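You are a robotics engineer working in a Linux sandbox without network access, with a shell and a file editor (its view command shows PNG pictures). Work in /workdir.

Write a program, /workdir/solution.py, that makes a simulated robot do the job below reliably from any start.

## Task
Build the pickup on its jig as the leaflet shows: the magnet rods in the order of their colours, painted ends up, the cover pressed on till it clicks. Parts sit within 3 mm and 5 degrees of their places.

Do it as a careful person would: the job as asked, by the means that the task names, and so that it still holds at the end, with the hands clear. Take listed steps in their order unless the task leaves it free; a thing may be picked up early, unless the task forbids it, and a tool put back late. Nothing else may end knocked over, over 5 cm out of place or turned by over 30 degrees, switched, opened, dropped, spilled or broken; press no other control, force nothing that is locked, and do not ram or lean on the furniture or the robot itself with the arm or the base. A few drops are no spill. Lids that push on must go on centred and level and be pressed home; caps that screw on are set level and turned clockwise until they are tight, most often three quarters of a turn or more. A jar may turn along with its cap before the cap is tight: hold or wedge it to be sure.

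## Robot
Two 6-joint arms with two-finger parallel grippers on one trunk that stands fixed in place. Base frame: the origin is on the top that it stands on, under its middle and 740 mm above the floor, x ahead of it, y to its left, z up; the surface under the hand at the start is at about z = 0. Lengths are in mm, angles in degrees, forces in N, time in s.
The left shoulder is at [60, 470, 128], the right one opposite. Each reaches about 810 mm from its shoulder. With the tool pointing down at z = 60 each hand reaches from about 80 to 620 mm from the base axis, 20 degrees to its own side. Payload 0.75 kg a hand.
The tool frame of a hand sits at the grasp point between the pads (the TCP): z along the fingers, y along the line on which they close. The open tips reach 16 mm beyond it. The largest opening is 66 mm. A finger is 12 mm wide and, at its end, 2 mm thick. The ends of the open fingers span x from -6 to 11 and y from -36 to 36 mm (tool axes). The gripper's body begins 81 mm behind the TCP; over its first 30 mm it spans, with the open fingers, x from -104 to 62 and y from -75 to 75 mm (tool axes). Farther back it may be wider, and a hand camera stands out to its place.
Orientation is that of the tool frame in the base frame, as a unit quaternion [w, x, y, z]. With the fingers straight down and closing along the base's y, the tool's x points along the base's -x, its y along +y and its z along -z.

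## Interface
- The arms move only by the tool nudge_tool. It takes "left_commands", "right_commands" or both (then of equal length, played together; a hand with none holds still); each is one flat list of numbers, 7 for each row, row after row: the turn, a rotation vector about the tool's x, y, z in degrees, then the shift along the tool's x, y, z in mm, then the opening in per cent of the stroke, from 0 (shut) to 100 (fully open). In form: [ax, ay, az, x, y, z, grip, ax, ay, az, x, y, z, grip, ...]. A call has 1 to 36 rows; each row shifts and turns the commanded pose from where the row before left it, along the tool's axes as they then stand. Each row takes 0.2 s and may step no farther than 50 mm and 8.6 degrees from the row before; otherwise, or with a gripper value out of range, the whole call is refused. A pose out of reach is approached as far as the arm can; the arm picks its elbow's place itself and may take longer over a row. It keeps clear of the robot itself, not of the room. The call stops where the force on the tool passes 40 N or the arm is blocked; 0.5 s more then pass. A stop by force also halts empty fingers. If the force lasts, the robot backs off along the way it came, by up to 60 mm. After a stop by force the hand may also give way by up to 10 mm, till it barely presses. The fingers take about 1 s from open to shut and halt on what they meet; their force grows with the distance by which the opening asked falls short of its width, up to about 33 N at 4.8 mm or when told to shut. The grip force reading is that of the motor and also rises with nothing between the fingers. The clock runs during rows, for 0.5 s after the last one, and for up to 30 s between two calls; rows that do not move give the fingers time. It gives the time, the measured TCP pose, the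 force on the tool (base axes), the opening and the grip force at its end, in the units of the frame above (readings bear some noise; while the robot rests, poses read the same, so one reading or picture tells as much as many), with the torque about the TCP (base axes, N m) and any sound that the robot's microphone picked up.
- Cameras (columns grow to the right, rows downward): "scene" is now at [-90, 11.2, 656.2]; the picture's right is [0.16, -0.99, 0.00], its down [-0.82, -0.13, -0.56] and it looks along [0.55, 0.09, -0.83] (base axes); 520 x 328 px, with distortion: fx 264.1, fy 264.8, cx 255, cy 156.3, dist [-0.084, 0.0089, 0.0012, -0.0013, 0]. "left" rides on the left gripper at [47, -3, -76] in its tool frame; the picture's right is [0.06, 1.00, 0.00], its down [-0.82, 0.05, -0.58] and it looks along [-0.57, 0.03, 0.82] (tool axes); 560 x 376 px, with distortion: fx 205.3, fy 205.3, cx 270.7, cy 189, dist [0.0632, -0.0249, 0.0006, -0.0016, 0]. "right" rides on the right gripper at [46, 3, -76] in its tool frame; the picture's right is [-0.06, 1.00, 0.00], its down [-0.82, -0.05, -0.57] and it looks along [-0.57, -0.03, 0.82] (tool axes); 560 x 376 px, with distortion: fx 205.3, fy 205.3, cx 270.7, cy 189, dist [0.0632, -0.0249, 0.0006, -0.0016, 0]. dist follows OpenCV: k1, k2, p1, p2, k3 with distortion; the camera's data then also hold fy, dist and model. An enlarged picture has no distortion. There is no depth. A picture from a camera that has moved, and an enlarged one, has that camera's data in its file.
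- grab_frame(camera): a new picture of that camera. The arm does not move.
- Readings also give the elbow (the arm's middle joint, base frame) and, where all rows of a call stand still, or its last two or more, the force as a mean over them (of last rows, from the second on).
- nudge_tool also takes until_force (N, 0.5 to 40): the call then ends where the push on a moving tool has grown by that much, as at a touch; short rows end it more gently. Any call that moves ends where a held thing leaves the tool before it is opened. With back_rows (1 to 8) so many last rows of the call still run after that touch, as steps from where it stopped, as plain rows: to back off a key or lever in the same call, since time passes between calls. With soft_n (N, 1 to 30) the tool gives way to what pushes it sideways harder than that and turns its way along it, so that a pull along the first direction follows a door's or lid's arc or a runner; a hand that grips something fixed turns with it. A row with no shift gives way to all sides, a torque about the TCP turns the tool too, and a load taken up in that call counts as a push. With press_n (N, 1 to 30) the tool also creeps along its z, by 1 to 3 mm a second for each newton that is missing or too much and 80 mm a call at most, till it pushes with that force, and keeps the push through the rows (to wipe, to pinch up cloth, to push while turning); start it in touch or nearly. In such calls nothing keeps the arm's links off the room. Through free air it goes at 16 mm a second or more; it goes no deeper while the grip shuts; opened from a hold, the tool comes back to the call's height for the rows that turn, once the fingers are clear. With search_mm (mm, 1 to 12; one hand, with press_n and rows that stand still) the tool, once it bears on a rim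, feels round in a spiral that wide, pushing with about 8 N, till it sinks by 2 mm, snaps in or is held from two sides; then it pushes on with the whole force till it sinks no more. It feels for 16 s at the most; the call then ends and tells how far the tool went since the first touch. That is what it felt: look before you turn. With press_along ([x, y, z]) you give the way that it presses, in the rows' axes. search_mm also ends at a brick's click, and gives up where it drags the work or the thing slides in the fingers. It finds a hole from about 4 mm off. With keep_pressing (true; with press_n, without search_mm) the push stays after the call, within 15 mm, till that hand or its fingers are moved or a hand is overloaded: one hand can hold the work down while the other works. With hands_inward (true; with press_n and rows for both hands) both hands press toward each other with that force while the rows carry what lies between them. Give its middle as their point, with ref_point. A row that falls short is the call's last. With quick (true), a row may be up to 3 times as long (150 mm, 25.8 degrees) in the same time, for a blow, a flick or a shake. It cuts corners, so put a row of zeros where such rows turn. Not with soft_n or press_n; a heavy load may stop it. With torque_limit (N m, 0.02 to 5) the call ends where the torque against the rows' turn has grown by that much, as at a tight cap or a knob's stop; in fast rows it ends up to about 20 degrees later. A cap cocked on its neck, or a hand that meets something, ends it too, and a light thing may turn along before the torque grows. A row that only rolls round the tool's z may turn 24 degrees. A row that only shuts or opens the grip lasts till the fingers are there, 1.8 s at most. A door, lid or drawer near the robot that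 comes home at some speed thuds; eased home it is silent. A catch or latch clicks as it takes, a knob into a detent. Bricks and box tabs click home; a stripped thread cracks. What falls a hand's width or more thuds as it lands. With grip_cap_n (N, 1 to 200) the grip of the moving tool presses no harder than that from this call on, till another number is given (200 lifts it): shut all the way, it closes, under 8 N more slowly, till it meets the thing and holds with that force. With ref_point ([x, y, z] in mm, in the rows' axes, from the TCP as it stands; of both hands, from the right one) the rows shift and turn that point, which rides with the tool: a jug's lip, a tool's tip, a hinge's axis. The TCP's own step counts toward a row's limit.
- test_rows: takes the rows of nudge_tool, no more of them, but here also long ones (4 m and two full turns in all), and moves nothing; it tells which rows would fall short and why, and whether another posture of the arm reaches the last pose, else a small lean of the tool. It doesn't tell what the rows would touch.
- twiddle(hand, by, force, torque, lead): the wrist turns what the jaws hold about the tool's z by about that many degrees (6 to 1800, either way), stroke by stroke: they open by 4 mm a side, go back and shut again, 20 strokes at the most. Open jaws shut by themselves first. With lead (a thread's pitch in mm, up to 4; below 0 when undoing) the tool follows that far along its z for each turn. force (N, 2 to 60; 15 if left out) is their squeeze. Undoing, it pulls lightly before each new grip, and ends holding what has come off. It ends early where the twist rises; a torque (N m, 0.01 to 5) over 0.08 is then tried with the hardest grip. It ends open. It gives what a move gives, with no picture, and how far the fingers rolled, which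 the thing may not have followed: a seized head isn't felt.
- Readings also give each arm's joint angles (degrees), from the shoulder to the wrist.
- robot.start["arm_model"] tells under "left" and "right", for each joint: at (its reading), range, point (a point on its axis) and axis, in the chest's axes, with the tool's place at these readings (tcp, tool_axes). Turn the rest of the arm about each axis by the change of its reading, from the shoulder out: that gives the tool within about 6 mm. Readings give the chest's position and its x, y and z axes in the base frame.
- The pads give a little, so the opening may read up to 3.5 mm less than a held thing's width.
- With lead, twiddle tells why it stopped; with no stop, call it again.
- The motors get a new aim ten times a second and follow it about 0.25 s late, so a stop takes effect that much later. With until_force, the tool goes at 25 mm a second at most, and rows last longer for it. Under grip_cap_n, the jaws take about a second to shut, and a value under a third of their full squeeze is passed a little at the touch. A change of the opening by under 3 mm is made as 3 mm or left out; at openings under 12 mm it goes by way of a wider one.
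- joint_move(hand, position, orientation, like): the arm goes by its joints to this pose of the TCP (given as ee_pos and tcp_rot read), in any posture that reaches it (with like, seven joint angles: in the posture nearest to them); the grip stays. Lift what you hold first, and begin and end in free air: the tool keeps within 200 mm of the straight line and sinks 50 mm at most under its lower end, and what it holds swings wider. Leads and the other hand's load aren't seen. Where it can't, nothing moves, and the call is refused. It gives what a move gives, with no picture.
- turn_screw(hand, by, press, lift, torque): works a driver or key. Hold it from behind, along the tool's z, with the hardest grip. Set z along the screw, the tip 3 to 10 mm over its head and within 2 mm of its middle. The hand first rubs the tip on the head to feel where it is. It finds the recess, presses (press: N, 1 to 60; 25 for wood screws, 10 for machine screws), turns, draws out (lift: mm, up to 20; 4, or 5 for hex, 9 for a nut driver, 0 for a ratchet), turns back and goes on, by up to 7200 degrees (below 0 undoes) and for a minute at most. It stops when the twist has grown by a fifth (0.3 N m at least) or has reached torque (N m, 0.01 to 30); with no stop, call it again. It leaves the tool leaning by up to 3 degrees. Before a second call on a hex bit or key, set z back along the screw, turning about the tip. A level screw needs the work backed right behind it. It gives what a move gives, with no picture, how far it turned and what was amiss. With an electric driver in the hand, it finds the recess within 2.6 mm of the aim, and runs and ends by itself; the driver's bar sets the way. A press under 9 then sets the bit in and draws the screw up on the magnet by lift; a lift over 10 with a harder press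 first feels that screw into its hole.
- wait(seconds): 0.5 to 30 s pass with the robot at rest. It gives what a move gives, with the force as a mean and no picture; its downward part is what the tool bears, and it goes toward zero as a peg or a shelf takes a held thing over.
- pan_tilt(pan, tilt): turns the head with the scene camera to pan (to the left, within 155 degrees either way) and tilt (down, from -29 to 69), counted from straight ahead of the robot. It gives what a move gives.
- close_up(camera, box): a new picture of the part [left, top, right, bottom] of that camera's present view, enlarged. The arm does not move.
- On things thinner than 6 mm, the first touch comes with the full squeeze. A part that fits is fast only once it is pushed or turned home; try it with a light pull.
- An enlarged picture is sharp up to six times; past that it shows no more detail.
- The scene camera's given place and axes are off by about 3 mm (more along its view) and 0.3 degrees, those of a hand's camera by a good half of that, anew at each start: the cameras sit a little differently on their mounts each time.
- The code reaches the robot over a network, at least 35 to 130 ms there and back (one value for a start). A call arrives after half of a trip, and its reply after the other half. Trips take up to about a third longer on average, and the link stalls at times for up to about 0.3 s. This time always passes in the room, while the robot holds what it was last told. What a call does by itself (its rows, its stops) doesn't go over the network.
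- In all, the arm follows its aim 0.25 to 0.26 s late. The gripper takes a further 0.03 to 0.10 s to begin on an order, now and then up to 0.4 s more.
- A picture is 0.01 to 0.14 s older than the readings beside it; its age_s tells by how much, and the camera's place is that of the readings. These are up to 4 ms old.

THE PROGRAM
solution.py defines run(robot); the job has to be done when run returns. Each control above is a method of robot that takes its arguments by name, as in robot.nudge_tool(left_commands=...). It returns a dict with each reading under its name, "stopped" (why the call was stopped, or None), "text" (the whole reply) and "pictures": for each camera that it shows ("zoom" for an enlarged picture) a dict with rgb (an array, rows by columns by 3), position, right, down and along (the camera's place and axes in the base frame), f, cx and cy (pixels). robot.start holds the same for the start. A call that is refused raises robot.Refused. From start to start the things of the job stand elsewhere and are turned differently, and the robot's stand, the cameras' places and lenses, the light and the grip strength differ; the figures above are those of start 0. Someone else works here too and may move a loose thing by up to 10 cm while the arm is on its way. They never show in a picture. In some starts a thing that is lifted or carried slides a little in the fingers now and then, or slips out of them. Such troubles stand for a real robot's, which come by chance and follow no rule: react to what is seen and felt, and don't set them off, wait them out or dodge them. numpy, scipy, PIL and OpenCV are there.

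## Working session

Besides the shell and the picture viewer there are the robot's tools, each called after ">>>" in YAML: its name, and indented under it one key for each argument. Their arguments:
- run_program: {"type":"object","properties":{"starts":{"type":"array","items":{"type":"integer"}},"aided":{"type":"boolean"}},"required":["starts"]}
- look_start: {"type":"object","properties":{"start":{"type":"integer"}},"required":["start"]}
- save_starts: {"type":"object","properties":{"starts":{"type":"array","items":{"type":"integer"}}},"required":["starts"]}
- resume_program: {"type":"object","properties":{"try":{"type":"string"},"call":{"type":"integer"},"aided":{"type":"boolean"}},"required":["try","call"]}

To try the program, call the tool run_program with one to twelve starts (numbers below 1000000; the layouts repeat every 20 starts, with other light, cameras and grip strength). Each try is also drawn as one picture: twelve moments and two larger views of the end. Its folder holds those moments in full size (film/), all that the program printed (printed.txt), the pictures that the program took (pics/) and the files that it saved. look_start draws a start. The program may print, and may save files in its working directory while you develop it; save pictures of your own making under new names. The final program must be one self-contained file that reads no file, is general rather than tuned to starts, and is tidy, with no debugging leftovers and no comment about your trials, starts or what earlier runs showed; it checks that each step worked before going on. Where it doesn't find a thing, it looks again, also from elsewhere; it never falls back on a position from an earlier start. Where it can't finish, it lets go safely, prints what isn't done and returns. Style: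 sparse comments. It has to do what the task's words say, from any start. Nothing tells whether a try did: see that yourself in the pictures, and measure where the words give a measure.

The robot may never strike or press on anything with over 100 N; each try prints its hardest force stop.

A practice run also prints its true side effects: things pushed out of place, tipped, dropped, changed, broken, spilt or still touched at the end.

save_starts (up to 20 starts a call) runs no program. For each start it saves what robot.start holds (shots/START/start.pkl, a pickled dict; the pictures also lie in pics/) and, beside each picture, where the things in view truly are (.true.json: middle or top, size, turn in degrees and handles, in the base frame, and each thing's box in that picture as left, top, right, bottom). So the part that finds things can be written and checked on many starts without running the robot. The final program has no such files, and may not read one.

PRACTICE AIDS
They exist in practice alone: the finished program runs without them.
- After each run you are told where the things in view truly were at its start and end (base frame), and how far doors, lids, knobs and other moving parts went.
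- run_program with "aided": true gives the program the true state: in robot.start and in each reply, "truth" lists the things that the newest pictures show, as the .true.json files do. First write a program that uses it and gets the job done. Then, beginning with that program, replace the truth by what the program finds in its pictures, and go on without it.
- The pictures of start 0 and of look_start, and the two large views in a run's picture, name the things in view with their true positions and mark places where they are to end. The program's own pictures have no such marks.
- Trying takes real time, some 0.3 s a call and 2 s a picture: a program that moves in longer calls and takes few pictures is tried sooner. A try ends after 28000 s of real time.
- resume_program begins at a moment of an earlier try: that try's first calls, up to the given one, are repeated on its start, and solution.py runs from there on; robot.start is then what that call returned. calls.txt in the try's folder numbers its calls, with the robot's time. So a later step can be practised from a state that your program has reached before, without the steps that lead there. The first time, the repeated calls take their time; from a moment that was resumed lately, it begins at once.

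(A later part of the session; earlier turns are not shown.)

```bash
cd /workdir && cat src/c_vis.py src/d_parts.py
```

```text
# ---------------------------------------------------------------- edge models

ANY, LIGHTER, WARMER = np.array([[0, 0, 0, 0], [.58, .58, .58, 0], [0, 0, 0, 1]])   # what an edge's outer side looks like


def outline(length, width, radius, counts=(24, 6, 4), centre=(0, 0)):
    points, normals = [], []
    for side in (1, -1):
        for t in (np.arange(counts[0]) + .5) / counts[0] * 2 - 1:
            points.append([t * (length / 2 - radius - .5), side * width / 2])
            normals.append([0, side])
        for t in (np.arange(counts[1]) + .5) / max(counts[1], 1) * 2 - 1:
            points.append([side * length / 2, t * max(width / 2 - radius - .5, .3)])
            normals.append([side, 0])
    for d in arc(0, 0, 1, 4 * counts[2])[1]:
        points.append(np.sign(d) * [length / 2 - radius, width / 2 - radius] + radius * d)
        normals.append(d)
    return np.array(points) + centre, np.array(normals, float)


def arc(x, y, radius, count=16, start=0., end=360.):
    a = np.radians(start + (np.arange(count) + .5) / max(count, 1) * (end - start))
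    normals = np.c_[np.cos(a), np.sin(a)]
    return normals * radius + [x, y], normals


def rim(curve, profile, hole=False, outside=ANY, face=0):
    """Edge samples of a plane curve swept along a profile of (offset, z); the outermost one in the picture counts.
    With face 1 or -1 they show only from above or from below."""
    points, normals = curve
    count = len(points)
    profile = (list(profile) + [profile[-1]] * 4)[:4]
    out = np.c_[normals, np.zeros(count)]
    return dict(P=np.stack([np.c_[points + normals * o, np.full(count, z)] for o, z in profile], 1), N=out,
                T=np.cross([0, 0, 1], out), side=np.full(count, -1 if hole else 1), outside=np.tile(outside, (count, 1)),
                face=np.full(count, face))


def line(a, b, count, out, outside=ANY):
    a, b = np.array(a, float), np.array(b, float)
    points = a + (b - a) * ((np.arange(count) + .5) / count)[:, None]
    return dict(P=np.repeat(points[:, None], 4, 1), N=np.tile(np.array(out, float), (count, 1)),
                T=np.tile(unit(b - a), (count, 1)), side=np.ones(count), outside=np.tile(outside, (count, 1)),
                face=np.zeros(count))


def join(*models):
    return {key: np.concatenate([m[key] for m in models]) for key in models[0]}


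def finger_corners(gap, side):
    return (FINGER + [0, gap / 2, 0]) * [1, side, 1]


def finger_model(gap):
    edges = []
    for side in (1, -1):
        outer, edge, front, back, heel = finger_corners(gap, side)
        edges += [line(front + .1 * (back - front), back - .1 * (back - front), 10, (0, -side, 0), LIGHTER),
                  line(back + .03 * (heel - back), back + .5 * (heel - back), 14, (0, -side, 0), LIGHTER),
                  line(edge + .03 * (outer - edge), edge + .5 * (outer - edge), 14, (1, 0, 0), LIGHTER)]
    return join(*edges)


# ---------------------------------------------------------------- pictures

class View:
    """An undistorted picture with its camera's pose and the regions that the fingers hide."""

    def __init__(self, picture):
        self.rgb, self.f = picture['rgb'], picture['f']
        self.centre = np.array([picture['cx'], picture['cy']])
        if picture.get('dist') is not None:
            lens = np.array([[self.f, 0, picture['cx']], [0, picture['fy'], picture['cy']], [0, 0, 1]])
            square = lens.copy()
            square[1, 1] = self.f
            self.rgb = cv2.undistort(self.rgb, lens, np.array(picture['dist'], float), None, square)
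        U, _, V = np.linalg.svd(np.array([picture[k] for k in ('right', 'down', 'along')], float).T)
        self.cam = frame(U @ V, picture['position'])
        self.img = cv2.GaussianBlur(self.rgb.astype(np.float32), (0, 0), .7)
        self.layers = np.dstack([self.img, 60 * np.log((self.img[..., 0] + 8) / (self.img[..., 2] + 8))])
        self.size = np.array(self.rgb.shape[1::-1])
        self.hidden = np.zeros(self.rgb.shape[:2], np.uint8)
        self.blocks = []

    def project(self, P):
        Q = at(inv(self.cam), P)
        return Q[..., :2] / np.maximum(Q[..., 2:], 1.) * self.f + self.centre

    def ray(self, uv):
        d = (np.asarray(uv, float) - self.centre) / self.f
        return np.concatenate([d, np.ones(d.shape[:-1] + (1,))], -1) @ self.cam[:3, :3].T

    def on_plane(self, uv, z):
        d = self.ray(uv)
        return self.cam[:3, 3] + d * (z - self.cam[2, 3]) / np.minimum(d[..., 2:], -1e-3)

    def scale(self, P):
        return self.f / np.maximum(at(inv(self.cam), P)[..., 2], 1.)

    def sample(self, uv, img=None):
        uv = uv.astype(np.float32)
        return cv2.remap(self.img if img is None else img, uv[..., 0], uv[..., 1], cv2.INTER_CUBIC,
                         borderMode=cv2.BORDER_REPLICATE)

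    def hide_fingers(self, tool, gap):
        for side in (1, -1):
            uv = self.project(at(tool, finger_corners(gap, side)))
            far = [uv[4] + 20 * (uv[4] - uv[3]), uv[0] + 20 * (uv[0] - uv[1])]
            cv2.fillPoly(self.hidden, [np.vstack([uv, far]).round().astype(np.int32)], 1)
        self.hidden = cv2.dilate(self.hidden, np.ones((7, 7), np.uint8))

    def shows(self, uv):
        ij = np.clip(uv, 0, self.size - 1).astype(int)
        return ((uv > 3) & (uv < self.size - 4)).all(-1) & (self.hidden[ij[..., 1], ij[..., 0]] == 0)

    def blocked(self, P, blocks):
        """Which points lie behind one of the boxes (pose, low corner, high corner)."""
        behind = np.zeros(len(P), bool)
        for M, low, high in blocks:
            eye = at(inv(M), self.cam[:3, 3])
            d = at(inv(M), P) - eye + 1e-9
            t = np.sort([(np.array(low) - eye) / d, (np.array(high) - eye) / d], axis=0)
            enter, leave = t[0].max(1), t[1].min(1)
            behind |= (enter < leave) & (enter > 0) & (enter < .99)
        return behind

    def layout(self, model, M, own=()):
        """Where the model's edges should lie: model points, pixels, normals, visibility."""
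        P = at(M, model['P'])
        uv = self.project(P)
        along = self.project(P[:, 0] + .1 * model['T'] @ M[:3, :3].T) - uv[:, 0]
        out = self.project(P[:, 0] + .1 * model['N'] @ M[:3, :3].T) - uv[:, 0]
        n = unit(np.c_[along[:, 1], -along[:, 0]])
        n *= np.where((n * out).sum(1) < 0, -1, 1)[:, None]
        pick = np.arange(len(n)), np.argmax((uv * n[:, None]).sum(2) * model['side'][:, None], 1)
        seen = self.shows(uv[pick]) & ~self.blocked(P[pick], self.blocks + [(M, *box) for box in own])
        facing = model['face'] * (unit(self.cam[:3, 3] - P[pick]) @ M[:3, 2]) >= .25 * np.abs(model['face'])
        return model['P'][pick], uv[pick], n, seen & facing

    def edges(self, uv, n, outside, reach):
        """Distance along each normal to the most likely edge."""
        s = np.arange(-reach - 1, reach + 1.01, .5)
        profile = self.sample(uv[:, None] + s[None, :, None] * n[:, None], self.layers)
        step, s = profile[:, 2:] - profile[:, :-2], s[1:-1]
        power = np.where(outside.any(1)[:, None], (step * outside[:, None]).sum(2), norm(step[..., :3]))
        k = np.clip(np.argmax(power * np.exp(-.5 * (s / reach) ** 2), 1), 1, len(s) - 2)
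        a, b, c = (power[np.arange(len(k)), k + d] for d in (-1, 0, 1))
        found = (b >= a) & (b >= c) & (b > 2.5)
        return np.where(found, s[k] + .25 * (a - c) / np.minimum(a - 2 * b + c, -1e-6), 0), found


def fit(view, model, M, sigma, own=(), reaches=(8, 6, 4, 3, 2, 2), prior=None):
    """Moves the pose till the model's edges lie on the picture's; gives the share of edges that agree."""
    prior = M if prior is None else prior
    stiffness = 1 / np.array(sigma, float) ** 2
    for reach in reaches:
        P, uv, n, seen = view.layout(model, M, own)
        d, found = view.edges(uv, n, model['outside'], reach)
        use = seen & found
        P, target, n = P[use], (uv + d[:, None] * n)[use], n[use]
        for _ in range(4):
            C = inv(view.cam) @ M
            Q = at(C, P)
            r = ((target - view.project(at(M, P))) * n).sum(1)
            g = np.c_[n, -(n * Q[:, :2]).sum(1) / Q[:, 2]] * (view.f / Q[:, 2:]) @ C[:3, :3]
            J = np.c_[g, np.radians(np.cross(P, g))]
            w = 1 / (1 + (r / max(.5, reach / 4)) ** 2) ** 2
            M = M @ twist(np.linalg.solve(J.T @ (J * w[:, None]) + np.diag(stiffness),
                                          J.T @ (w * r) + stiffness * untwist(inv(M) @ prior)))
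    return M, (np.abs(r) < 1).sum() / max(seen.sum(), .2 * len(seen))


def slide(view, model, poses, radius, own=(), step=3):
    """Slides each candidate pose across the picture to where the edge directions match best; the best come first."""
    small = cv2.GaussianBlur(view.img, (0, 0), step * .5)[::step, ::step]
    gx, gy = (cv2.Sobel(small, cv2.CV_32F, *d, scale=.125) for d in ((1, 0), (0, 1)))
    energy = ((gx * gx + gy * gy).sum(2) + 25) * (1 + 99. * view.hidden[::step, ::step])
    r = max(int(radius / step), 1)
    a, b = (np.pad(cv2.GaussianBlur(x.sum(2) / energy, (0, 0), .8), 2 * r + 1) for x in (gx * gx - gy * gy, 2 * gx * gy))
    found = []
    for M in poses:
        _, uv, n, seen = view.layout(model, M, own)
        score = np.zeros((2 * r + 1, 2 * r + 1))
        for (i, j), (nx, ny) in zip((uv[seen] / step).round().astype(int) + r + 1, n[seen]):
            window = np.s_[j:j + 2 * r + 1, i:i + 2 * r + 1]
            score += (nx * nx - ny * ny) * a[window] + 2 * nx * ny * b[window]
        j, i = np.unravel_index(score.argmax(), score.shape)
        offset = view.cam[:3, :2] @ [i - r, j - r] * step / view.scale(M[:3, 3])
        found.append((score[j, i], shift(*offset) @ M))
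    return [M for _, M in sorted(found, key=lambda pair: -pair[0])]


def best(fits):
    return max(fits, key=lambda pair: pair[1])


def locate(view, model, M, sigma, radius, own=(), guesses=24, reaches=(6, 4, 3, 2, 2), step=3, tries=4):
    """Searches round a pose that is known to about sigma, and to a radius in mm across the picture."""
    ray = unit(at(inv(M), view.cam[:3, 3]))
    scatter = np.random.default_rng(0).uniform(-1, 1, (guesses, 4)) * np.r_[sigma[2], sigma[3:]]
    poses = [M] + [M @ twist(np.r_[ray * s[0], s[1:]]) for s in scatter]
    starts = slide(view, model, poses, radius * view.scale(M[:3, 3]), own, step)[:tries]
    return best(fit(view, model, start, sigma, own, reaches, M) for start in starts)


# ---------------------------------------------------------------- the parts
# Own axes: x along the length, the tab and the red stripe at -y, z up from the underside.
# The jig's z counts from the top of its bar; a rod's from its unpainted end.

BOARD, BAR = 9., 35.                              # heights over the table
PINS, PIN_TOP = (-39., 39.), 8.4
HOLES = (np.arange(6) - 2.5) * 10.4
WOOD = np.array([145., 122., 96.])                # mean colour of the table and the board in neutral light


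class Part:
    """A kind of part: its edges, the coloured boxes that make it up and the boxes that hide its own edges."""

    def __init__(self, name, edges, solids, own=(), seat=0., hold=0., width=0., ways=(0,), spare=()):
        self.name, self.edges, self.own = name, edges, own
        self.solids, self.tones = np.array([solid[:2] for solid in solids], float), [solid[2] for solid in solids]
        self.low, self.high = self.solids[:, 0].min(0), self.solids[:, 1].max(0)
        self.middle = (self.low + self.high) / 2
        self.corners = box_corners(self.low, self.high)
        self.seat, self.width, self.ways = seat, width, ways
        self.sigma = np.array([6, 6, 4, 1.5, 1.5, 5])   # how well its pose is known from one look
        self.holds = [(shift(z=hold), width)]           # where the fingertips go, and the width there
        for roll, x, depth, width in spare:             # near either end, for when it has fallen over
            self.holds += [(shift(end * x, 0, self.middle[2]) @ turn(x=roll) @ shift(z=-depth), width) for end in (1, -1)]
        self.hold = hold


class Rod(Part):
    def __init__(self, colour, length):
        cap = join(rim(arc(0, 0, 2.5, 32), [(-.5, length), (0, length - .5), (0, length - 4)]),
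                   rim(arc(0, 0, 2, 12, -90, 90), [(0, length)]))
        super().__init__(colour + ' rod', cap, [((-2.5, -2.5, 0), (2.5, 2.5, length), None)], seat=2., hold=length - 10.5, width=5.)
        self.colour, self.length = colour, length
        self.sigma = np.array([6, 6, 4, .5, .5, .01])
        self.foot = rim(arc(0, 0, 2.5, 12, -70, 70), [(-.5, 0), (0, .5)])


JIG_COLOURS = join(
    rim(outline(123.7, 80, 3, (24, 16, 0)), [(-1.7, -12), (-.5, -12.5), (0, -13.7)], outside=WARMER),
    rim(outline(60.2, 6.1, 0, (20, 10, 0), (0, -33)), [(0, -11.9)], outside=-WARMER))
JIG = Part('jig', join(
    JIG_COLOURS, rim(outline(93.3, 17.6, 1, (16, 6, 0)), [(0, -.15)]),
    *[rim(arc(x, 0, 1.4, 10), [(0, .3), (0, PIN_TOP - 2.5), (-1, PIN_TOP)]) for x in PINS]),
    [((-62, -40, -14), (62, 40, 0), None)])
PLATE = Part('plate', join(
    rim(outline(88, 20, 5), [(-.3, 2), (0, 1.7), (0, .3), (-.3, 0)]),
    *[rim(arc(x, 0, 2.1), [(.2, 2), (0, 1.8), (0, .2), (.2, 0)], True) for x in PINS]),
    [((-44, -10, 0), (44, 10, 2), 'copper')], hold=-4., width=20.)
BOBBIN = Part('bobbin', join(
    rim(outline(88, 20, 5), [(0, 2), (0, 0)]),
    rim(outline(66, 14.4, 5.5), [(0, 15)]),
    rim(arc(0, 14.6, 35.6, 24, 240, 300), [(0, 2), (0, 0)]),
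    *[rim(arc(x, 0, 1.9), [(0, 2), (0, 0)], True, face=face) for x in PINS for face in (1, -1)],
    *[rim(arc(x, 0, 2.8), [(0, 15), (0, 13.5)], True, LIGHTER, 1) for x in HOLES],
    *[rim(arc(x, 0, 2.8, 10), [(0, 0)], True, face=-1) for x in HOLES],
    *[rim(arc(x, -16.1, 2), [(0, 2.3)], outside=-LIGHTER, face=1) for x in (-6, 6)]),
    [((-44, -10, 0), (44, 10, 2), 'black'), ((-33, -7.6, 13.5), (33, 7.6, 15), 'black'),
     ((-32, -7, 2), (32, 7, 13.5), 'copper'), ((-19, -20, 0), (19, -10, 2), 'black')],
    [((-33, -7.6, 2.5), (33, 7.6, 13)), ((-24, -12, -1), (24, -9, 3.2)), ((-36, -9, .4), (36, 9, 1.6)), ((-16, -16, .4), (16, -9, 1.6))],
    seat=2., hold=5., width=14.4, ways=(0, 180), spare=[(90, 25, 2, 15), (-90, 25, 2, 15), (180, 33, 0, 20)])
COVER = Part('cover', join(
    rim(outline(71, 19, 7.5), [(-.3, 14), (0, 13.7), (0, 0)]),
    rim(outline(67.5, 15.5, 5.75), [(0, 0)], True, LIGHTER, -1),
    *[rim(arc(x, 0, 3.1), [(0, 13.9), (0, 13)], True, LIGHTER, face) for x in HOLES for face in (1, -1)]),
    [((-35.5, -9.5, 0), (35.5, 9.5, 14), 'white')],
    seat=4., hold=4., width=19., spare=[(90, 30, 4, 14), (-90, 30, 4, 14), (180, 24, 1, 19)])
RODS = {colour: Rod(colour, length) for colour, length in (('red', 18.), ('yellow', 19.5), ('blue', 21.))}


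class Thing:
    def __init__(self, part, pose):
        self.part, self.pose = part, pose

    def top(self):
        """Points along the upper edge of its box."""
        low, high = self.part.low, self.part.high
        points = outline(*(high - low)[:2], 2, (12, 4, 1), (low + high)[:2] / 2)[0]
        return at(self.pose, np.c_[points, np.full(len(points), high[2])])


def grasp(height, tilt, roll=0., x=0.):
    """The tool's pose in a part's axes: fingertips at that height, the hand leaning to +x by tilt."""
    return shift(x, 0, height) @ turn(x=roll) @ turn(y=tilt) @ turn(x=180) @ shift(*-TIP)


def finger_room(tool, gap, points):
    """The least distance of some points from the fingers and the space between them."""
    x, y, z = at(inv(tool), points).T
    up = TIP[2] - z
    return np.max([-1.2 - .354 * up - x, x - 8.8 - .2 * up, np.abs(y) - gap / 2 - 1.7 - .435 * up, -up], 0).min()


def body_room(tool, leaflet):
    """The least distance of the gripper's body from the table, the leaflet and the head's post."""
    hull = at(tool, [[x, y, -81] for x, y in ((-104, -25), (-104, 25), (-30, -75), (-30, 75), (30, -75), (30, 75))]
              + [[64, y, -64] for y in (-25, 25)])
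    post = at(inv(tool), [[-.14 * z, 0, z] for z in range(60, 260, 20)])
    beside = norm(np.maximum(np.abs(post - [-21, 0, -130]) - [83, 75, 50], 0)).min() - 20
    return min(hull[:, 2].min() - BOARD, (at(inv(leaflet), hull) @ [-1, 0, .72]).min(), beside)
```

```bash
cd /workdir && cat src/e_find.py
```

```text
# ---------------------------------------------------------------- finding things

def hsv(rgb):
    return np.moveaxis(cv2.cvtColor(np.asarray(rgb, np.float32), cv2.COLOR_RGB2HSV), -1, 0)


def tinted(rgb, middle, spread, least):
    hue, saturation, value = hsv(rgb)
    return (np.abs((hue - middle + 180) % 360 - 180) < spread) & (saturation > least) & (value > 12)


def paint(rgb, colour):
    """How strongly pixels have a rod's colour; paint lies above 1."""
    weights = dict(red=(2.5, -4.25, 1.75), yellow=(0, 2.75, -2.75), blue=(0, -5, 5))[colour]
    return rgb @ np.array(weights) / (rgb.max(-1) + 6)


def blobs(mask, close=1, trim=1):
    """The pixels (column, row) of each patch of a mask, the largest first."""
    mask = mask.astype(np.uint8)
    for operation, size in ((cv2.MORPH_CLOSE, close), (cv2.MORPH_OPEN, trim)):
        mask = cv2.morphologyEx(mask, operation, cv2.getStructuringElement(cv2.MORPH_ELLIPSE, (size, size)))
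    count, labels = cv2.connectedComponents(mask)
    rows, columns = np.nonzero(labels)
    pixels, labels = np.c_[columns, rows].astype(float), labels[rows, columns]
    return sorted((pixels[labels == k] for k in range(1, count)), key=len, reverse=True)


def colour_row(rgb):
    """The colours of six dots in an even row from left to right, and the row's middle; or None."""
    dots = [(b.mean(0), colour) for colour in RODS for b in blobs(paint(rgb, colour) > .9)
            if 3 < len(b) and np.ptp(b, axis=0).max() < min(24, 2 + 2 * np.ptp(b, axis=0).min())]
    places, rows = np.array([dot[0] for dot in dots]), []
    for a, b in itertools.permutations(places, 2):
        if b[0] - a[0] > max(30, 8 * abs(b[1] - a[1])):
            misses = norm(np.linspace(a, b, 6)[:, None] - places) / norm(b - a)
            colours = [dots[k][1] for k in misses.argmin(1)]
            if misses.min(1).max() < .025 and all(colours.count(colour) == 2 for colour in RODS):
                rows.append((norm(b - a), colours, (a + b) / 2))
    return max(rows, key=lambda row: row[0])[1:] if rows else None


class Head:
    def __init__(self, robot, tilt):
        robot.pan_tilt(pan=0, tilt=tilt)
        self.robot, self.lens = robot, robot.grab_frame(camera='scene')['pictures']['scene']
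        self.cam = View(self.lens).cam

    def look(self, points, margin):
        box = zoom_box(self.lens, at(inv(self.cam), points), margin)
        return View(self.robot.close_up(camera='scene', box=box)['pictures']['zoom'])


class Survey:
    """The table as a camera sees it, laid out as a plan with one pixel a millimetre."""
    FAR, HEIGHT = 530, 20.

    def __init__(self, head, half_width, jig, seated):
        self.half_width, self.seated = half_width, seated
        x, y = np.meshgrid(self.FAR - np.arange(self.FAR + 30.), half_width - np.arange(2. * half_width), indexing='ij')
        self.grid = np.stack([x, y, np.full(x.shape, self.HEIGHT)], -1)
        self.plan = np.full(self.grid.shape, WOOD)
        self.scan(head)
        self.leaflet = self.place_leaflet()
        ahead = at(inv(self.leaflet), self.place(np.moveaxis(np.indices(x.shape)[::-1], 0, -1), 0))[..., 0]
        self.free = (ahead < -3) & (np.hypot(np.maximum(x - 8, 0), y) > 60)
        self.jig = jig if jig is not None and self.shows_jig(jig) else self.place_jig()
        board = blobs((self.value < 160) & self.free, 1, 41)[0].astype(np.float32)
        self.slabs = [(self.lay(board, BOARD), np.sort(cv2.minAreaRect(board)[1])[::-1] / 2 - 2), (self.jig, (46, 9)),
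                      (self.jig @ shift(z=-12), JIG.high[:2])]
        self.slabs += [(self.jig @ t.pose @ shift(z=high[2]), high[:2]) for t in seated for _, high in t.part.solids[:2]]

    def scan(self, camera):
        """Draws the plan from close-ups, in neutral light."""
        self.look = camera.look
        plan, shown = np.zeros(self.grid.shape), np.zeros(self.grid.shape[:2], bool)
        for rows, columns in itertools.product(*(np.array_split(np.arange(n), 3) for n in shown.shape)):
            tile = np.ix_(rows, columns)
            view = self.look(self.grid[tile][[0, 0, -1, -1], [0, -1, 0, -1]], 8)
            uv = view.project(self.grid[tile])
            plan[tile], shown[tile] = view.sample(uv), view.shows(uv)
        middle = shown & (np.abs(self.grid[..., :2] - [200, 0]) < [200, 350]).all(-1)
        self.gain = np.exp(np.log(np.maximum(self.plan[middle], 8) / np.maximum(plan[middle], 8)).mean(0))
        self.plan = np.where(shown[..., None], np.maximum(plan * self.gain, 0), WOOD).astype(np.float32)
        self.eye = view.cam[:3, 3]
        _, saturation, self.value = hsv(self.plan)
        self.white = (saturation < .25) & (self.value > 165)

    def place(self, pixel, z):
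        """The point at that height which a pixel of the plan shows."""
        point = self.grid[0, 0] - np.asarray(pixel) @ [[0, 1, 0], [1, 0, 0]]
        return self.eye + (point - self.eye) * (z - self.eye[2]) / (self.HEIGHT - self.eye[2])

    def lay(self, pixels, z):
        """The level pose at that height in the middle of a patch, with x along its length."""
        middle, size, angle = cv2.minAreaRect(pixels.astype(np.float32))
        return shift(*self.place(middle, z)) @ turn(z=-90 - angle + 90 * (size[1] > size[0]))

    def ground(self, points):
        """The height of the table, the board or the jig under some points."""
        return np.max([M[2, 3] * (np.abs(at(inv(M), points)[..., :2]) < half).all(-1) for M, half in self.slabs], 0)

    def floor(self, pixel, height):
        """The height of what bears the thing that a pixel shows at some height above its foot."""
        return max(z * (self.ground(self.place(pixel, z + height)) >= z) for z in (M[2, 3] for M, _ in self.slabs))

    def place_leaflet(self):
        """The middle of the leaflet's foot, with x pointing behind it."""
        rows = np.nonzero((self.white.sum(1) > 300) & (self.grid[:, 0, 0] > 250))[0]
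        if len(rows) == 0:
            raise Failed('the leaflet is not to be seen')
        paper = self.white[:rows.max() + 25]
        foot = self.place([[c, np.nonzero(paper[:, c])[0].max()] for c in np.nonzero(paper[rows.max() - 10])[0]], 0)
        slope, offset = theilslopes(foot[:, 0], foot[:, 1], method='joint')[:2]
        y = foot[[0, -1], 1].mean()
        return shift(offset + slope * y, y) @ turn(z=-np.degrees(np.arctan(slope)))

    def order(self):
        """The colours of the rods, as the leaflet's view from above gives them."""
        for y in (-125, 0, 125):
            row = colour_row(self.look(at(self.leaflet, [[x, y, 1.38 * x] for x in (0, 85)]), 30).img * self.gain)
            if row:
                return row[0]
        raise Failed('the leaflet can\'t be read')

    def shows_jig(self, M):
        view = self.look(at(M, JIG.corners), 15)
        found, quality = find_jig(view, M, self.seated, (5, 5, 1, .1, .1, 2), 10)
        trace('headjig', view, JIG, M, found, quality)
        return quality > .33 and norm(untwist(inv(M) @ found)) < 7

    def place_jig(self):
        for pixels in [b for b in blobs(tinted(self.plan, 215, 40, .04) & self.free, 9, 7) if 3500 < len(b) < 13000][:1]:
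            M = shift(z=19) @ self.lay(pixels, BAR - 19)
            red = at(inv(M), self.place(np.argwhere((paint(self.plan, 'red') > 1) & (self.value > 105))[:, ::-1], BAR - 12))
            sides = [((np.abs(red[:, 0]) < 32) & (np.abs(red[:, 1] - y) < 7)).sum() for y in (-33, 33)]
            if max(sides) > 50:
                return M @ turn(z=180 * np.argmax(sides))
        raise Failed('the jig is not to be seen')

    def fit(self, part, pixels, tilts):
        """The level pose of a part that shows in a patch, and how well the part fits there at one of some tilts."""
        z = self.floor(pixels.mean(0), part.middle[2]) + 9 * (part is PLATE) + part.middle[2]
        poses = [self.lay(pixels, z) @ turn(z=yaw) @ turn(x=roll) @ turn(y=pitch) @ shift(*-part.middle)
                 for yaw in part.ways for roll, pitch in tilts]
        view = self.look(at(poses[0], part.corners), 12)
        starts = slide(view, part.edges, poses, 8 * view.scale(poses[0][:3, 3]), part.own, 1)[:6]
        sigma = (6, 6, 6, 6, 6, 6) if len(tilts) > 1 else (6, 6, 6, .1, .1, 6)
        M, quality = best(fit(view, part.edges, start, sigma, part.own, (4, 3, 2, 2, 2)) for start in starts)
        trace('survey', view, part, poses[0], M, quality)
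        middle = view.on_plane(view.project(at(M, part.middle)), z)
        return shift(*middle) @ turn(z=heading(M)) @ shift(*-part.middle), quality

    def find(self, part):
        """The loose things of a kind."""
        if isinstance(part, Rod):
            return self.rods(part)
        mask = {PLATE: tinted(self.plan, 21, 6, .57) & (self.value > 85), BOBBIN: self.value < 66, COVER: self.white}[part]
        patches = [b for b in blobs(mask & self.free, 7, 7) if 450 < len(b) < 4500][:3]
        for tilts, least in ([(0, 0)], .45), (list(itertools.product(range(-45, 46, 15), (-15, 0, 15))), .25):
            M, quality = best([(None, 0)] + [self.fit(part, pixels, tilts) for pixels in patches])
            if quality > least:
                return [Thing(part, M)]
        return []

    def rods(self, rod):
        found = []
        for pixels in blobs((paint(self.plan, rod.colour) > 1) & (self.value > 105) & self.free):
            seated = [at(self.jig @ t.pose, [0, 0, rod.length - 1.5]) for t in self.seated if t.part is rod]
            if any(norm(self.place(pixels.mean(0), cap[2]) - cap) < 5 for cap in seated):
                continue
            if 7 < len(pixels) < 90 and np.ptp(pixels, axis=0).max() < 13:
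                z = self.floor(pixels.mean(0), rod.length - 1.5)
                found.append(Thing(rod, shift(*self.place(pixels.mean(0), z + rod.length - 1.5)[:2], z)))
        return found


class Tones:
    """A coarse map of where a view has the parts' colours (+1) or not (-1), to try whole poses on."""
    NAMES = 'black', 'copper', 'white'

    def __init__(self, view, point):
        self.view, self.step = view, max(round(view.scale(point) * 1.2), 1)
        layers, shown = view.layers[::self.step, ::self.step], view.hidden[::self.step, ::self.step] == 0
        light, warmth = layers[..., :3].max(2), layers[..., 3] / 60
        light = light / np.median(light[shown])
        margins = np.dstack([np.minimum((.9 - light) * 5, (.28 - np.abs(warmth)) * 10),
                             np.minimum(np.maximum((warmth - .6) * 5, (light - 1.6) * 5), .5),
                             np.minimum((light - .9) * 5, (.4 - np.abs(warmth)) * 10)])
        self.map = (np.clip(margins, -1, 1) * shown[..., None]).astype(np.float32)

    def match(self, part, M, radius=0):
        """The pose slid by up to a radius in mm to where the colours agree best, and by how much they agree."""
        view, eye = self.view, at(inv(M), self.view.cam[:3, 3])[2]
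        sketch = np.zeros_like(self.map)
        for k in np.argsort(-np.abs(np.clip(eye, *part.solids[:, :, 2].T) - eye)):
            uv = view.project(at(M, box_corners(*part.solids[k]))) / self.step
            cv2.fillConvexPoly(sketch, cv2.convexHull(uv.round().astype(np.int32)), [float(part.tones[k] == name) for name in self.NAMES])
        x, y, w, h = cv2.boundingRect(sketch.any(2).astype(np.uint8))
        if w == 0:
            return M, 0.
        pixel = self.step / view.scale(at(M, part.middle))
        r = int(radius / pixel)
        score = cv2.matchTemplate(np.pad(self.map, ((r, r), (r, r), (0, 0)))[y:y + h + 2 * r, x:x + w + 2 * r],
                                  sketch[y:y + h, x:x + w], cv2.TM_CCORR)
        j, i = np.unravel_index(score.argmax(), score.shape)
        return shift(*view.cam[:3, :2] @ [i - r, j - r] * pixel) @ M, score[j, i]


def find_fallen(view, part, M, ground):
    """Searches a part's pose from a guess that gives no more than its middle and the way its length runs."""
    middle, tones = at(M, part.middle), Tones(view, M[:3, 3])
    scatter = np.random.default_rng(0).uniform(-1, 1, (60, 4)) * [18, 8, 20, 10]
    rough = []
    for yaw, roll in itertools.product(part.ways, range(0, 360, 20)):
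        poses = [shift(*middle + unit(view.cam[:3, 3] - middle) * s[0]) @ turn(z=heading(M) + yaw + s[1]) @ turn(y=s[2])
                 @ turn(x=roll + s[3]) @ shift(*-part.middle) for s in scatter]
        rough.append(best(tones.match(part, pose, 30) for pose in poses))
    rough.sort(key=lambda pair: -pair[1])
    fits = []
    for pose, _ in rough[:10]:
        pose, quality = locate(view, part.edges, pose, (6, 6, 8, 10, 6, 3), 3, part.own, 40)
        points = at(pose, part.solids.reshape(-1, 3) * [.8, .6, 1])
        sunk = max((ground(points) - points[:, 2]).max() - 4, 0)
        fits.append((pose, quality * max(tones.match(part, pose)[1], 0) / max(rough[0][1], 1) / (1 + (sunk / 8) ** 2)))
        trace('cand', lean(pose), quality, tones.match(part, pose)[1] / rough[0][1], sunk)
    return best(fits)


def find_jig(view, M, seated, sigma, radius):
    """The jig's pose in a hand camera's view: first by its colours, which nothing else shares, then by all its edges."""
    own = [box + t.pose[:3, 3] for t in seated for box in t.part.solids]
    rough = locate(view, JIG_COLOURS, M, sigma, radius, own, reaches=(48, 32, 20, 12, 8, 5, 3, 2))[0]
    return fit(view, JIG.edges, rough, sigma, own, (2, 2), M)


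def find_cap(view, rod, M, radius):
    """The pose of the standing rod of that colour that is nearest to M, or None."""
    cap = at(M, [0, 0, rod.length - 1.7])
    caps = [b for b in blobs((paint(view.img, rod.colour) > 1) & (view.hidden == 0), 5, 5) if 8 < len(b) / view.scale(cap) ** 2 < 50]
    places = [p for p in (view.on_plane(b.mean(0), cap[2]) - cap for b in caps) if norm(p) < radius + 3]
    return shift(*min(places, key=norm)) @ M if places else None


def find_held_cap(view, rod, M):
    """Slides a held rod's pose along the slit between the fingers to where its paint begins."""
    def score(pose):
        paints = [paint(view.sample(view.project(at(pose, [[[x, y, rod.length - z] for y in (-1, 0, 1) for x, z in places]]))), rod.colour)
                  for places in ([(2.4, 3.4), (2.4, 2.4), (2.4, 1.4), (.5, 0)], [(2.4, 4.7), (2.4, 5.7), (2.4, 6.7)])]
        return np.clip(paints[0], .3, 1.3).mean() - np.clip(paints[1], .3, 1.3).mean()

    across = unit(np.cross(view.tool[:3, 1], at(M, [0, 0, rod.length]) - view.cam[:3, 3]))
    best = max(np.arange(-8, 8.1, .2), key=lambda s: score(shift(*across * s) @ M) - .02 * abs(s))
    return shift(*across * best) @ M, score(shift(*across * best) @ M)


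def find_foot(view, rod, M):
    """Turns a held rod's pose about its cap till the foot's edge fits too."""
    def contrast(pose):
        _, uv, n, _ = view.layout(rod.foot, pose)
        return norm((view.sample((uv + n)[None]) - view.sample((uv - n)[None]))[0].mean(0))

    top = shift(z=rod.length - 1)
    angles = np.arange(-8, 8.1, .2)
    poses = [M @ top @ turn(y=a) @ inv(top) for a in angles]
    scores = np.array([contrast(pose) for pose in poses]) * np.exp(-.5 * (angles / 8) ** 2)
    trace('foot', angles[scores.argmax()], scores.max(), np.median(scores))
    return poses[scores.argmax()] if scores.max() > 5 else M
```

```bash
cd /workdir && cat src/f_job.py | head -420
```

```text
# ---------------------------------------------------------------- the job

VIEWPOINTS = (8, 72, 0), (16, 62, 20), (4, 62, -20), (12, 66, 0), (10, 80, 10), (6, 66, -10)   # tilt, height, yaw
Way = collections.namedtuple('Way', 'cost arm pose grasp seat')


class Job:
    def __init__(self, robot):
        self.robot = robot
        self.arms = [Arm(robot, hand) for hand in ('left', 'right')]
        self.arm = None                           # the arm at work
        self.survey, self.jig, self.loose = None, None, []
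        self.seated = []                          # things on the jig, posed in its axes
        self.held = None                          # the thing in the hand, posed in the tool's axes
        self.origin = None                        # the tool's pose when it took that thing
        self.failures = []

    # ---- planning

    def look_round(self, tilt, half_width):
        """Finds the jig and all that is still loose with the head's camera."""
        self.park()
        self.survey = Survey(Head(self.robot, tilt), half_width, self.jig, self.seated)
        if self.survey.jig is not self.jig:
            self.jig = self.survey.jig
            for arm in self.arms:
                arm.jig = None
        parts = [part for part in (PLATE, BOBBIN, COVER) if not self.on_jig(part)]
        self.loose = [t for part in (*parts, *RODS.values()) for t in self.survey.find(part)]
        trace('SURVEY', *[f'{t.part.name[:3]}{t.pose[:3, 3].round().astype(int).tolist()}' for t in self.loose])

    def search(self, part):
        """Looks down with the hands' cameras for what the head's camera has missed."""
        for arm in self.arms:
            self.engage(arm)
            arm.opening = 100.
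            arm.travel(shift(170, 130 * arm.side) @ turn(z=180) @ grasp(0, -12), 200)
            self.survey.scan(arm)
            found = self.survey.find(part)
            trace('SEARCH', part.name, *[t.pose[:3, 3] for t in found])
            if found:
                self.loose += found
                return found
        raise Failed(f'no {part.name} is to be seen')

    def on_jig(self, part):
        return next((t for t in self.seated if t.part is part), None)

    def clearance(self, tool, width):
        """The fingers' least height over what lies under them, open or shut on a width."""
        corners = at(tool, np.vstack([finger_corners(gap, side) for gap in (width, width + 16) for side in (1, -1)]))
        return (corners[:, 2] - self.survey.ground(corners)).min()

    def plan(self, thing, seat):
        """The cheapest way to take a thing and bring it to its seat."""
        part, rod = thing.part, isinstance(thing.part, Rod)
        others = np.vstack([t.top() for t in self.loose + [Thing(JIG, self.jig @ shift(z=-12))] if t is not thing])
        way = Way(np.inf, *[None] * 4)
        for arm, tilt in itertools.product(self.arms, (12, 4, 20, -4, -12)):
            seats = seat, seat @ turn(z=180)
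            strains = [arm.strain(self.jig @ S @ grasp(part.hold, tilt)) for S in seats]
            for roll, yaw in itertools.product((0, -6, 6, -12, 12, -18, 18)[:3 if rod else 7], range(0, 360, 15 if rod else 180)):
                M, G, k = thing.pose, grasp(part.hold, tilt, roll), np.argmin(strains)
                M, G, S, k = (M, turn(z=yaw) @ G, seat, yaw // 180) if part is BOBBIN else (M @ turn(z=yaw), G, seats[k], k)
                cost = strains[k] + abs(tilt - 10) / 6 + abs(roll) / 2
                cost += (arm is not self.arm) + 2 * self.failures.count(((part,), arm))
                if cost >= way.cost:
                    continue
                tool = M @ G
                cost += arm.strain(tool) + min(arm.strain(M @ shift(z=30) @ G), 6) + norm(tool[:2, 3] - arm.base) / 100
                cost += (max(7 - finger_room(tool, part.width + 14, others), 0) / 2) ** 2
                cost += (max(15 - body_room(tool, self.survey.leaflet), 0) / 5) ** 2
                cost += (min(self.clearance(tool, part.width) + 1, 0) / 2) ** 2
                cost += max(-arm.side * tool[1, 3] - 130, 0) / 5
                cost += rod * (1 - unit(arm.base - tool[:2, 3]) @ unit(tool[:2, 0])) / 2
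                way = Way(cost, arm, M, G, S) if cost < way.cost else way
        return way

    def park(self):
        if self.arm is not None:
            self.arm.rise()
            self.arm.move(self.arm.rest, 35)
        self.arm = None

    def engage(self, arm):
        if arm is not self.arm:
            self.park()
            self.arm = arm
        if arm.adrift:
            arm.anchor(arm.rest)
        if arm.jig is None:
            self.calibrate(arm)

    # ---- seeing with a hand's camera

    def face_jig(self, tilt, height, yaw):
        arm = self.arm
        arm.move(arm.hover(self.jig @ turn(z=90 + 90 * arm.side + yaw) @ grasp(0, tilt, x=20 + tilt), height))

    def calibrate(self, arm):
        """Finds the camera's place from the fingers' edges, and the joints' errors from views of the jig."""
        sights, jig, mounted = [], self.jig, False

        def errors(x):
            J = shift(*x[6:8]) @ self.jig @ turn(z=x[8])
            misses = [untwist(inv(J) @ arm.chain.fk(q + x[:6]) @ arm.mount @ C) / [.5, .5, .6, .5, .5, .2] for q, C in sights]
            return np.concatenate(misses + [x[:6] / 2.5, x[6:] / [3, 3, .7]])

        arm.opening = 100.
        for viewpoint in VIEWPOINTS:
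            self.face_jig(*viewpoint)
            mounted = mounted or self.find_mount(arm)
            view = arm.look(at(jig, JIG.corners), 8 if sights else 20)
            M, quality = find_jig(view, jig, self.seated, (20, 20, 14, 6, 6, 8), 35)
            trace('jig', view, JIG, jig, M, quality)
            if mounted and quality > .55:
                sights.append((arm.q, inv(view.cam) @ M))
                result = least_squares(errors, np.zeros(9), loss='soft_l1', f_scale=2)
                x = result.x
                trace('offset', x, np.abs(result.fun).max())
                arm.offset, jig = x[:6], shift(*x[6:8]) @ self.jig @ turn(z=x[8])
            if len(sights) == 3:
                arm.jig = jig
                return
        raise Failed(f'the {arm.hand} hand\'s camera can\'t make out the jig')

    def find_mount(self, arm):
        view = arm.look(at(arm.pose(), np.vstack([finger_corners(arm.gap, side)[2:4] for side in (1, -1)])), 14)
        view.hidden[:] = 0
        M, quality = locate(view, finger_model(arm.gap), view.tool, (6, 6, 8, .1, .1, .1), 10, reaches=(8, 6, 4, 3, 2, 2))
        trace('fingers', untwist(inv(view.tool) @ M), quality)
        if quality > .6:
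            arm.mount = inv(M) @ view.cam
        return quality > .6

    def see(self, part, M, radius, sigma):
        """Where a loose thing is, within a radius of where it should be."""
        view = self.arm.look(at(M, part.corners), 4 + radius)
        if isinstance(part, Rod):
            start = find_cap(view, part, M, radius)
            if start is None:
                trace('nocap', view, part, M, M, 0)
                raise Failed(f'the {part.name} is not where it was')
            found, quality = locate(view, part.edges, start, sigma, 1.5, step=2)
        else:
            found, quality = locate(view, part.edges, M, sigma, radius, part.own, guesses=60)
            if quality < .6 and radius > 20:
                found, quality = best([(found, quality), find_askew(view, part, M)])
        trace('see', view, part, M, found, quality)
        if quality < .5:
            raise Failed(f'the {part.name} is not where it was')
        return found

    def holds(self):
        return self.held is not None and abs(self.arm.gap + 1.3 - self.held.part.width) < 2.5

    def see_held(self, view=None):
        """Brings the pose of the thing in the hand up to date."""
        arm, part, close = self.arm, self.held.part, view is None
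        if not self.holds():
            raise Failed(f'the {part.name} is not in the hand')
        view = view or arm.look(at(arm.pose() @ self.held.pose, part.corners), 8)
        M = view.tool @ self.held.pose
        if isinstance(part, Rod):
            start, painted = find_held_cap(view, part, M)
            if not close:
                return self.see_held() if norm((start - M)[:3, 3]) > .7 else None
            view.hidden[:] = 0
            found, quality = fit(view, part.edges, start, (1, .4, 1, .2, .2, .01), reaches=(5, 4, 3, 2, 2))
            found, quality = find_foot(view, part, found), min(quality, painted)
        else:
            found, quality = locate(view, part.edges, M, (3, 1, 3, 2, 3, 1), 5, part.own)
            if quality < .42:
                found, quality = best([(found, quality), locate(view, part.edges, M, (12, 1, 8, 4, 20, 2), 14, part.own, 200)])
        trace('held', view, part, M, found, quality)
        if quality < .3:
            raise Failed(f'the {part.name} has turned in the hand')
        self.held.pose = inv(view.tool) @ found

    def hide_held(self, view):
        view.blocks = [(view.tool @ self.held.pose, low - .3, high + .3) for low, high in self.held.part.solids]

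    def see_jig(self):
        """Brings the poses of the jig and the held thing up to date."""
        arm = self.arm
        near = np.sign(arm.pose()[:3, 0] @ arm.jig[:3, 0])
        view = arm.look(at(arm.jig, [[x * near, y, -12] for x in (64, -15) for y in (-42, 42)]), 2)
        if not isinstance(self.held.part, Rod):
            self.see_held(view)
        self.hide_held(view)
        found, quality = find_jig(view, arm.jig, self.seated, (5, 5, 4, 1, 1, 2), 8)
        trace('base', view, JIG, arm.jig, found, quality)
        arm.jig = found if quality > .5 else arm.jig

    def see_hole(self, seat):
        """The same from close up, for a rod and the bobbin."""
        arm, bobbin = self.arm, self.on_jig(BOBBIN).pose
        near = np.sign(arm.pose()[:3, 0] @ arm.jig[:3, 0])
        points = at(arm.jig, seat[:3, 3] + [[28 * near, 0, 0], [-6 * near, 0, 15]])
        view = arm.look(np.vstack([points, at(arm.pose() @ self.held.pose, self.held.part.corners)]), 3)
        self.see_held(view)
        self.hide_held(view)
        view.blocks += [(arm.jig @ t.pose, t.part.low, t.part.high) for t in self.seated if isinstance(t.part, Rod)]
        found, quality = locate(view, BOBBIN.edges, arm.jig @ bobbin, (2, 2, 1.5, .4, .4, 1), 2, BOBBIN.own, 8)
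        trace('hole', view, BOBBIN, arm.jig @ bobbin, found, quality)
        arm.jig = found @ inv(bobbin) if quality > .3 else arm.jig

    def measure(self, seat):
        """The held thing's pose in its seat's axes."""
        if isinstance(self.held.part, Rod):
            self.see_hole(seat)
        else:
            self.see_jig()
        return inv(self.arm.jig @ seat) @ self.arm.pose() @ self.held.pose

    def sits(self, part, seat, within):
        arm = self.arm
        view = arm.look(at(arm.jig, JIG.corners), 5)
        jig, quality = find_jig(view, arm.jig, self.seated + [Thing(part, seat)], (5, 5, 4, 1.5, 1.5, 2), 8)
        trace('check', view, JIG, arm.jig, jig, quality)
        arm.jig = jig if quality > .5 else arm.jig
        M = arm.jig @ seat
        if isinstance(part, Rod):
            view = arm.look(at(M, part.corners), 10)
            found, quality = locate(view, part.edges, M, (1, 1, 1.5, .2, .2, .01), 2, guesses=4, step=2)
        else:
            found, quality = locate(view, part.edges, M, (3, 3, 3, 3, 3, 2), 3, part.own)
        trace('check', view, part, M, found, quality)
        miss = norm(at(found, part.corners) - at(M, part.corners)).max()
        trace('CHECK', part.name, miss, quality)
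        return quality > .45 and miss < within

    def check(self, part, seat, within=2.8):
        """Makes sure, with the hand clear and from a second place if need be, that a thing sits in its seat."""
        if not self.sits(part, seat, within):
            self.face_jig(*VIEWPOINTS[3])
            if not self.sits(part, seat, within):
                raise Failed(f'the {part.name} does not sit in its place')

    # ---- handling

    def approach(self, thing, seat):
        """Brings a hand over a thing and sees how it lies; plans anew if it lies askew."""
        part = thing.part
        for _ in range(3):
            way = self.plan(thing, seat)
            if way.arm is None:
                raise Failed(f'the {part.name} is out of reach')
            trace('PLAN', part.name, thing.pose[:3, 3], lean(thing.pose), way.cost, way.arm.hand, rotvec((way.grasp @ turn(x=180))[:3, :3]))
            self.engage(way.arm)
            way.arm.opening = 100.
            way.arm.travel(way.pose @ shift(z=48) @ way.grasp, 0)
            thing.pose = self.see(part, way.pose, 22, part.sigma * [2, 2, 2.5, 2, 2, 1.5])
            if norm(untwist(inv(way.pose) @ thing.pose)[3:]) < 8:
                break
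        return way

    def pick(self, thing, G):
        arm, part, M = self.arm, thing.part, thing.pose
        arm.opening = (part.width + 16) / STROKE * 100
        arm.move(arm.hover(M @ shift(z=28 if part is PLATE else 18) @ G, 0), 10)
        M = self.see(part, M, 5, part.sigma)
        lift = np.clip(2 - self.clearance(M @ G, part.width), 0, 7)
        G = shift(z=lift) @ G
        arm.move(M @ G, 4)
        for _ in range(3):
            arm.trim(M @ G, TIP, 0, 1., 2.)
            M = self.see(part, M, 2, part.sigma / 2)
            miss = untwist(inv(M @ G) @ arm.pose())
            trace('grasp miss', miss, lift)
            if norm(miss[:2]) < 2 and abs(miss[2]) < 1.8:
                break
        if np.abs(miss[:3]).max() > 3.5:
            raise Failed(f'the fingers don\'t get round the {part.name}')
        if lift > 1:
            arm.lower(M @ G, TIP, min(lift, 4.5))
        arm.grip(0)
        self.origin = arm.pose()
        pose = inv(self.origin) @ M
        squared = rot(np.degrees(np.cross(pose[:3, 1], [0, np.sign(pose[1, 1]), 0])))
        self.held = Thing(part, frame(squared @ pose[:3, :3], pose[:3, 3] * [1, 0, 1]))
        self.loose.remove(thing)
        trace('gap', arm.gap)
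        arm.rise()
        self.see_held()

    def goal(self, seat, height):
        return self.arm.jig @ seat @ shift(z=height) @ inv(self.held.pose)

    def stand_off(self, seat, height, **how):
        self.arm.move(self.arm.above(self.goal(seat, height), self.held.pose[:3, 3], 4.5), 5, **how)

    def peck(self, seat, height, beyond, enough):
        """Aims the held thing and lowers it from the height at which it begins to go in; True if it went in."""
        arm, part = self.arm, self.held.part
        self.measure(seat)
        arm.trim(self.goal(seat, height), self.held.pose[:3, 3], 3.5, .6, 5 if isinstance(part, Rod) else .6)
        for more in (0, 3):
            arm.lower(self.goal(seat, height), self.held.pose[:3, 3], beyond + more)
            error = shift(z=-height) @ self.measure(seat)
            trace('PECK', part.name, untwist(error))
            depth = -at(error, [[x * part.high[0], 0, 0] for x in (-.9, .9)])[:, 2].max()
            if depth > enough and norm(error[:2, 3]) < 2.5:
                return True
            if depth < 1.3:
                return False
        return isinstance(part, Rod) and depth > 1.8

    def insert(self, seat, height, beyond, enough, clear=0.):
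        arm = self.arm
        for attempt in range(3):
            goal = self.goal(seat, height + clear)
            if attempt:
                arm.rise()
                arm.move(arm.hover(shift(*25 * arm.jig[:3, 1]) @ goal, 30))
                self.see_held()
            arm.travel(goal, 20)
            self.see_jig()
            if clear:
                self.stand_off(seat, height + clear)
            for k in range(5):
                self.stand_off(seat, height, free=k == 0)
                if self.peck(seat, height, beyond, enough):
                    return
        raise Failed(f'the {self.held.part.name} does not go into its place')

    def press_home(self, seat):
        """Presses on the cover's top, with the fingertips on both sides of the rods, till it clicks."""
        arm = self.arm
        for x in (0, -16, 16, 0):
            if arm.snapped:
                return
            self.check(COVER, seat, 7)
            arm.opening = 12 / STROKE * 100
            goal = arm.jig @ seat @ grasp(COVER.high[2], 0, x=x)
            arm.move(arm.hover(goal, 20), 12)
            arm.move(arm.above(goal, TIP, 8), 5)
            arm.trim(goal, TIP, 8, 1., 3.)
            arm.lower(goal, TIP, 2)
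            arm.press(30, 10)
            trace('PRESS', x, arm.snapped, untwist(inv(goal) @ arm.pose()))
            arm.rise(100)
        if not arm.snapped:
            raise Failed('the cover does not click')

    def release(self):
        self.arm.relax()
        self.arm.grip(self.held.part.width + 14)
        self.held = None

    def let_go(self):
        """Puts what the hand holds back where it came from."""
        arm = self.arm
        if self.holds():
            trace('PUTBACK', self.held.part.name)
            arm.travel(self.origin, 16)
            arm.trim(self.origin, TIP, 14, .6, 2.)
            arm.lower(self.origin, TIP, 0)
        if self.held is not None:
            self.release()

    def bring_home(self, part, seat):
        if isinstance(part, Rod):
            self.insert(seat, 15, 6.5, 3)
        elif part is COVER:
            self.arm.snapped = False
            self.insert(seat, 13, 14, 3, clear=6)
            self.arm.press(8, 3)
            self.arm.press(30, 8)
            trace('PRESS', self.arm.snapped)
        else:
            self.insert(seat, PIN_TOP - part.seat, PIN_TOP - part.seat + 1, 2.8)

    def fit_part(self, part, seat):
        things = [t for t in self.loose if t.part is part] or self.search(part)
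        thing = min(things, key=lambda t: self.plan(t, seat).cost) if len(things) > 1 else things[0]
        way = self.approach(thing, seat)
        self.pick(thing, way.grasp)
        try:
            self.bring_home(part, way.seat)
        except Failed as failure:
            trace('LOST?', str(failure))
            if self.holds():
                raise                             # otherwise it has slipped out, maybe into its seat
        self.release()
        self.arm.rise(100)
        if part is COVER:
            self.press_home(way.seat)
        self.check(part, way.seat)
        self.seated.append(Thing(part, way.seat))

    def persist(self, step, *arguments):
        """Tries a step again, after a new look round, till it works."""
        for attempt in range(5):
            try:
                if attempt or self.survey is None:
                    self.let_go()
                    self.look_round(*((56, 350), (50, 420))[attempt > 1])
                return step(*arguments)
            except (Failed, self.robot.Refused) as failure:
                trace('FAILED', str(failure))
                trouble = failure
                self.failures.append((arguments[:1], self.arm))
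        raise Failed(str(trouble))

    def build(self):
        for arm in self.arms:
            arm.anchor(arm.rest)
        rods = [(RODS[colour], x) for colour, x in zip(self.persist(lambda: self.survey.order()), HOLES)]
        for part, x in [(PLATE, 0), (BOBBIN, 0), *sorted(rods, key=lambda rod: rod[0].length), (COVER, 0)]:
            self.persist(self.fit_part, part, shift(x, 0, part.seat))


def run(robot):
    job = Job(robot)
    for step in job.build, job.let_go, job.park:
        try:
            step()
```

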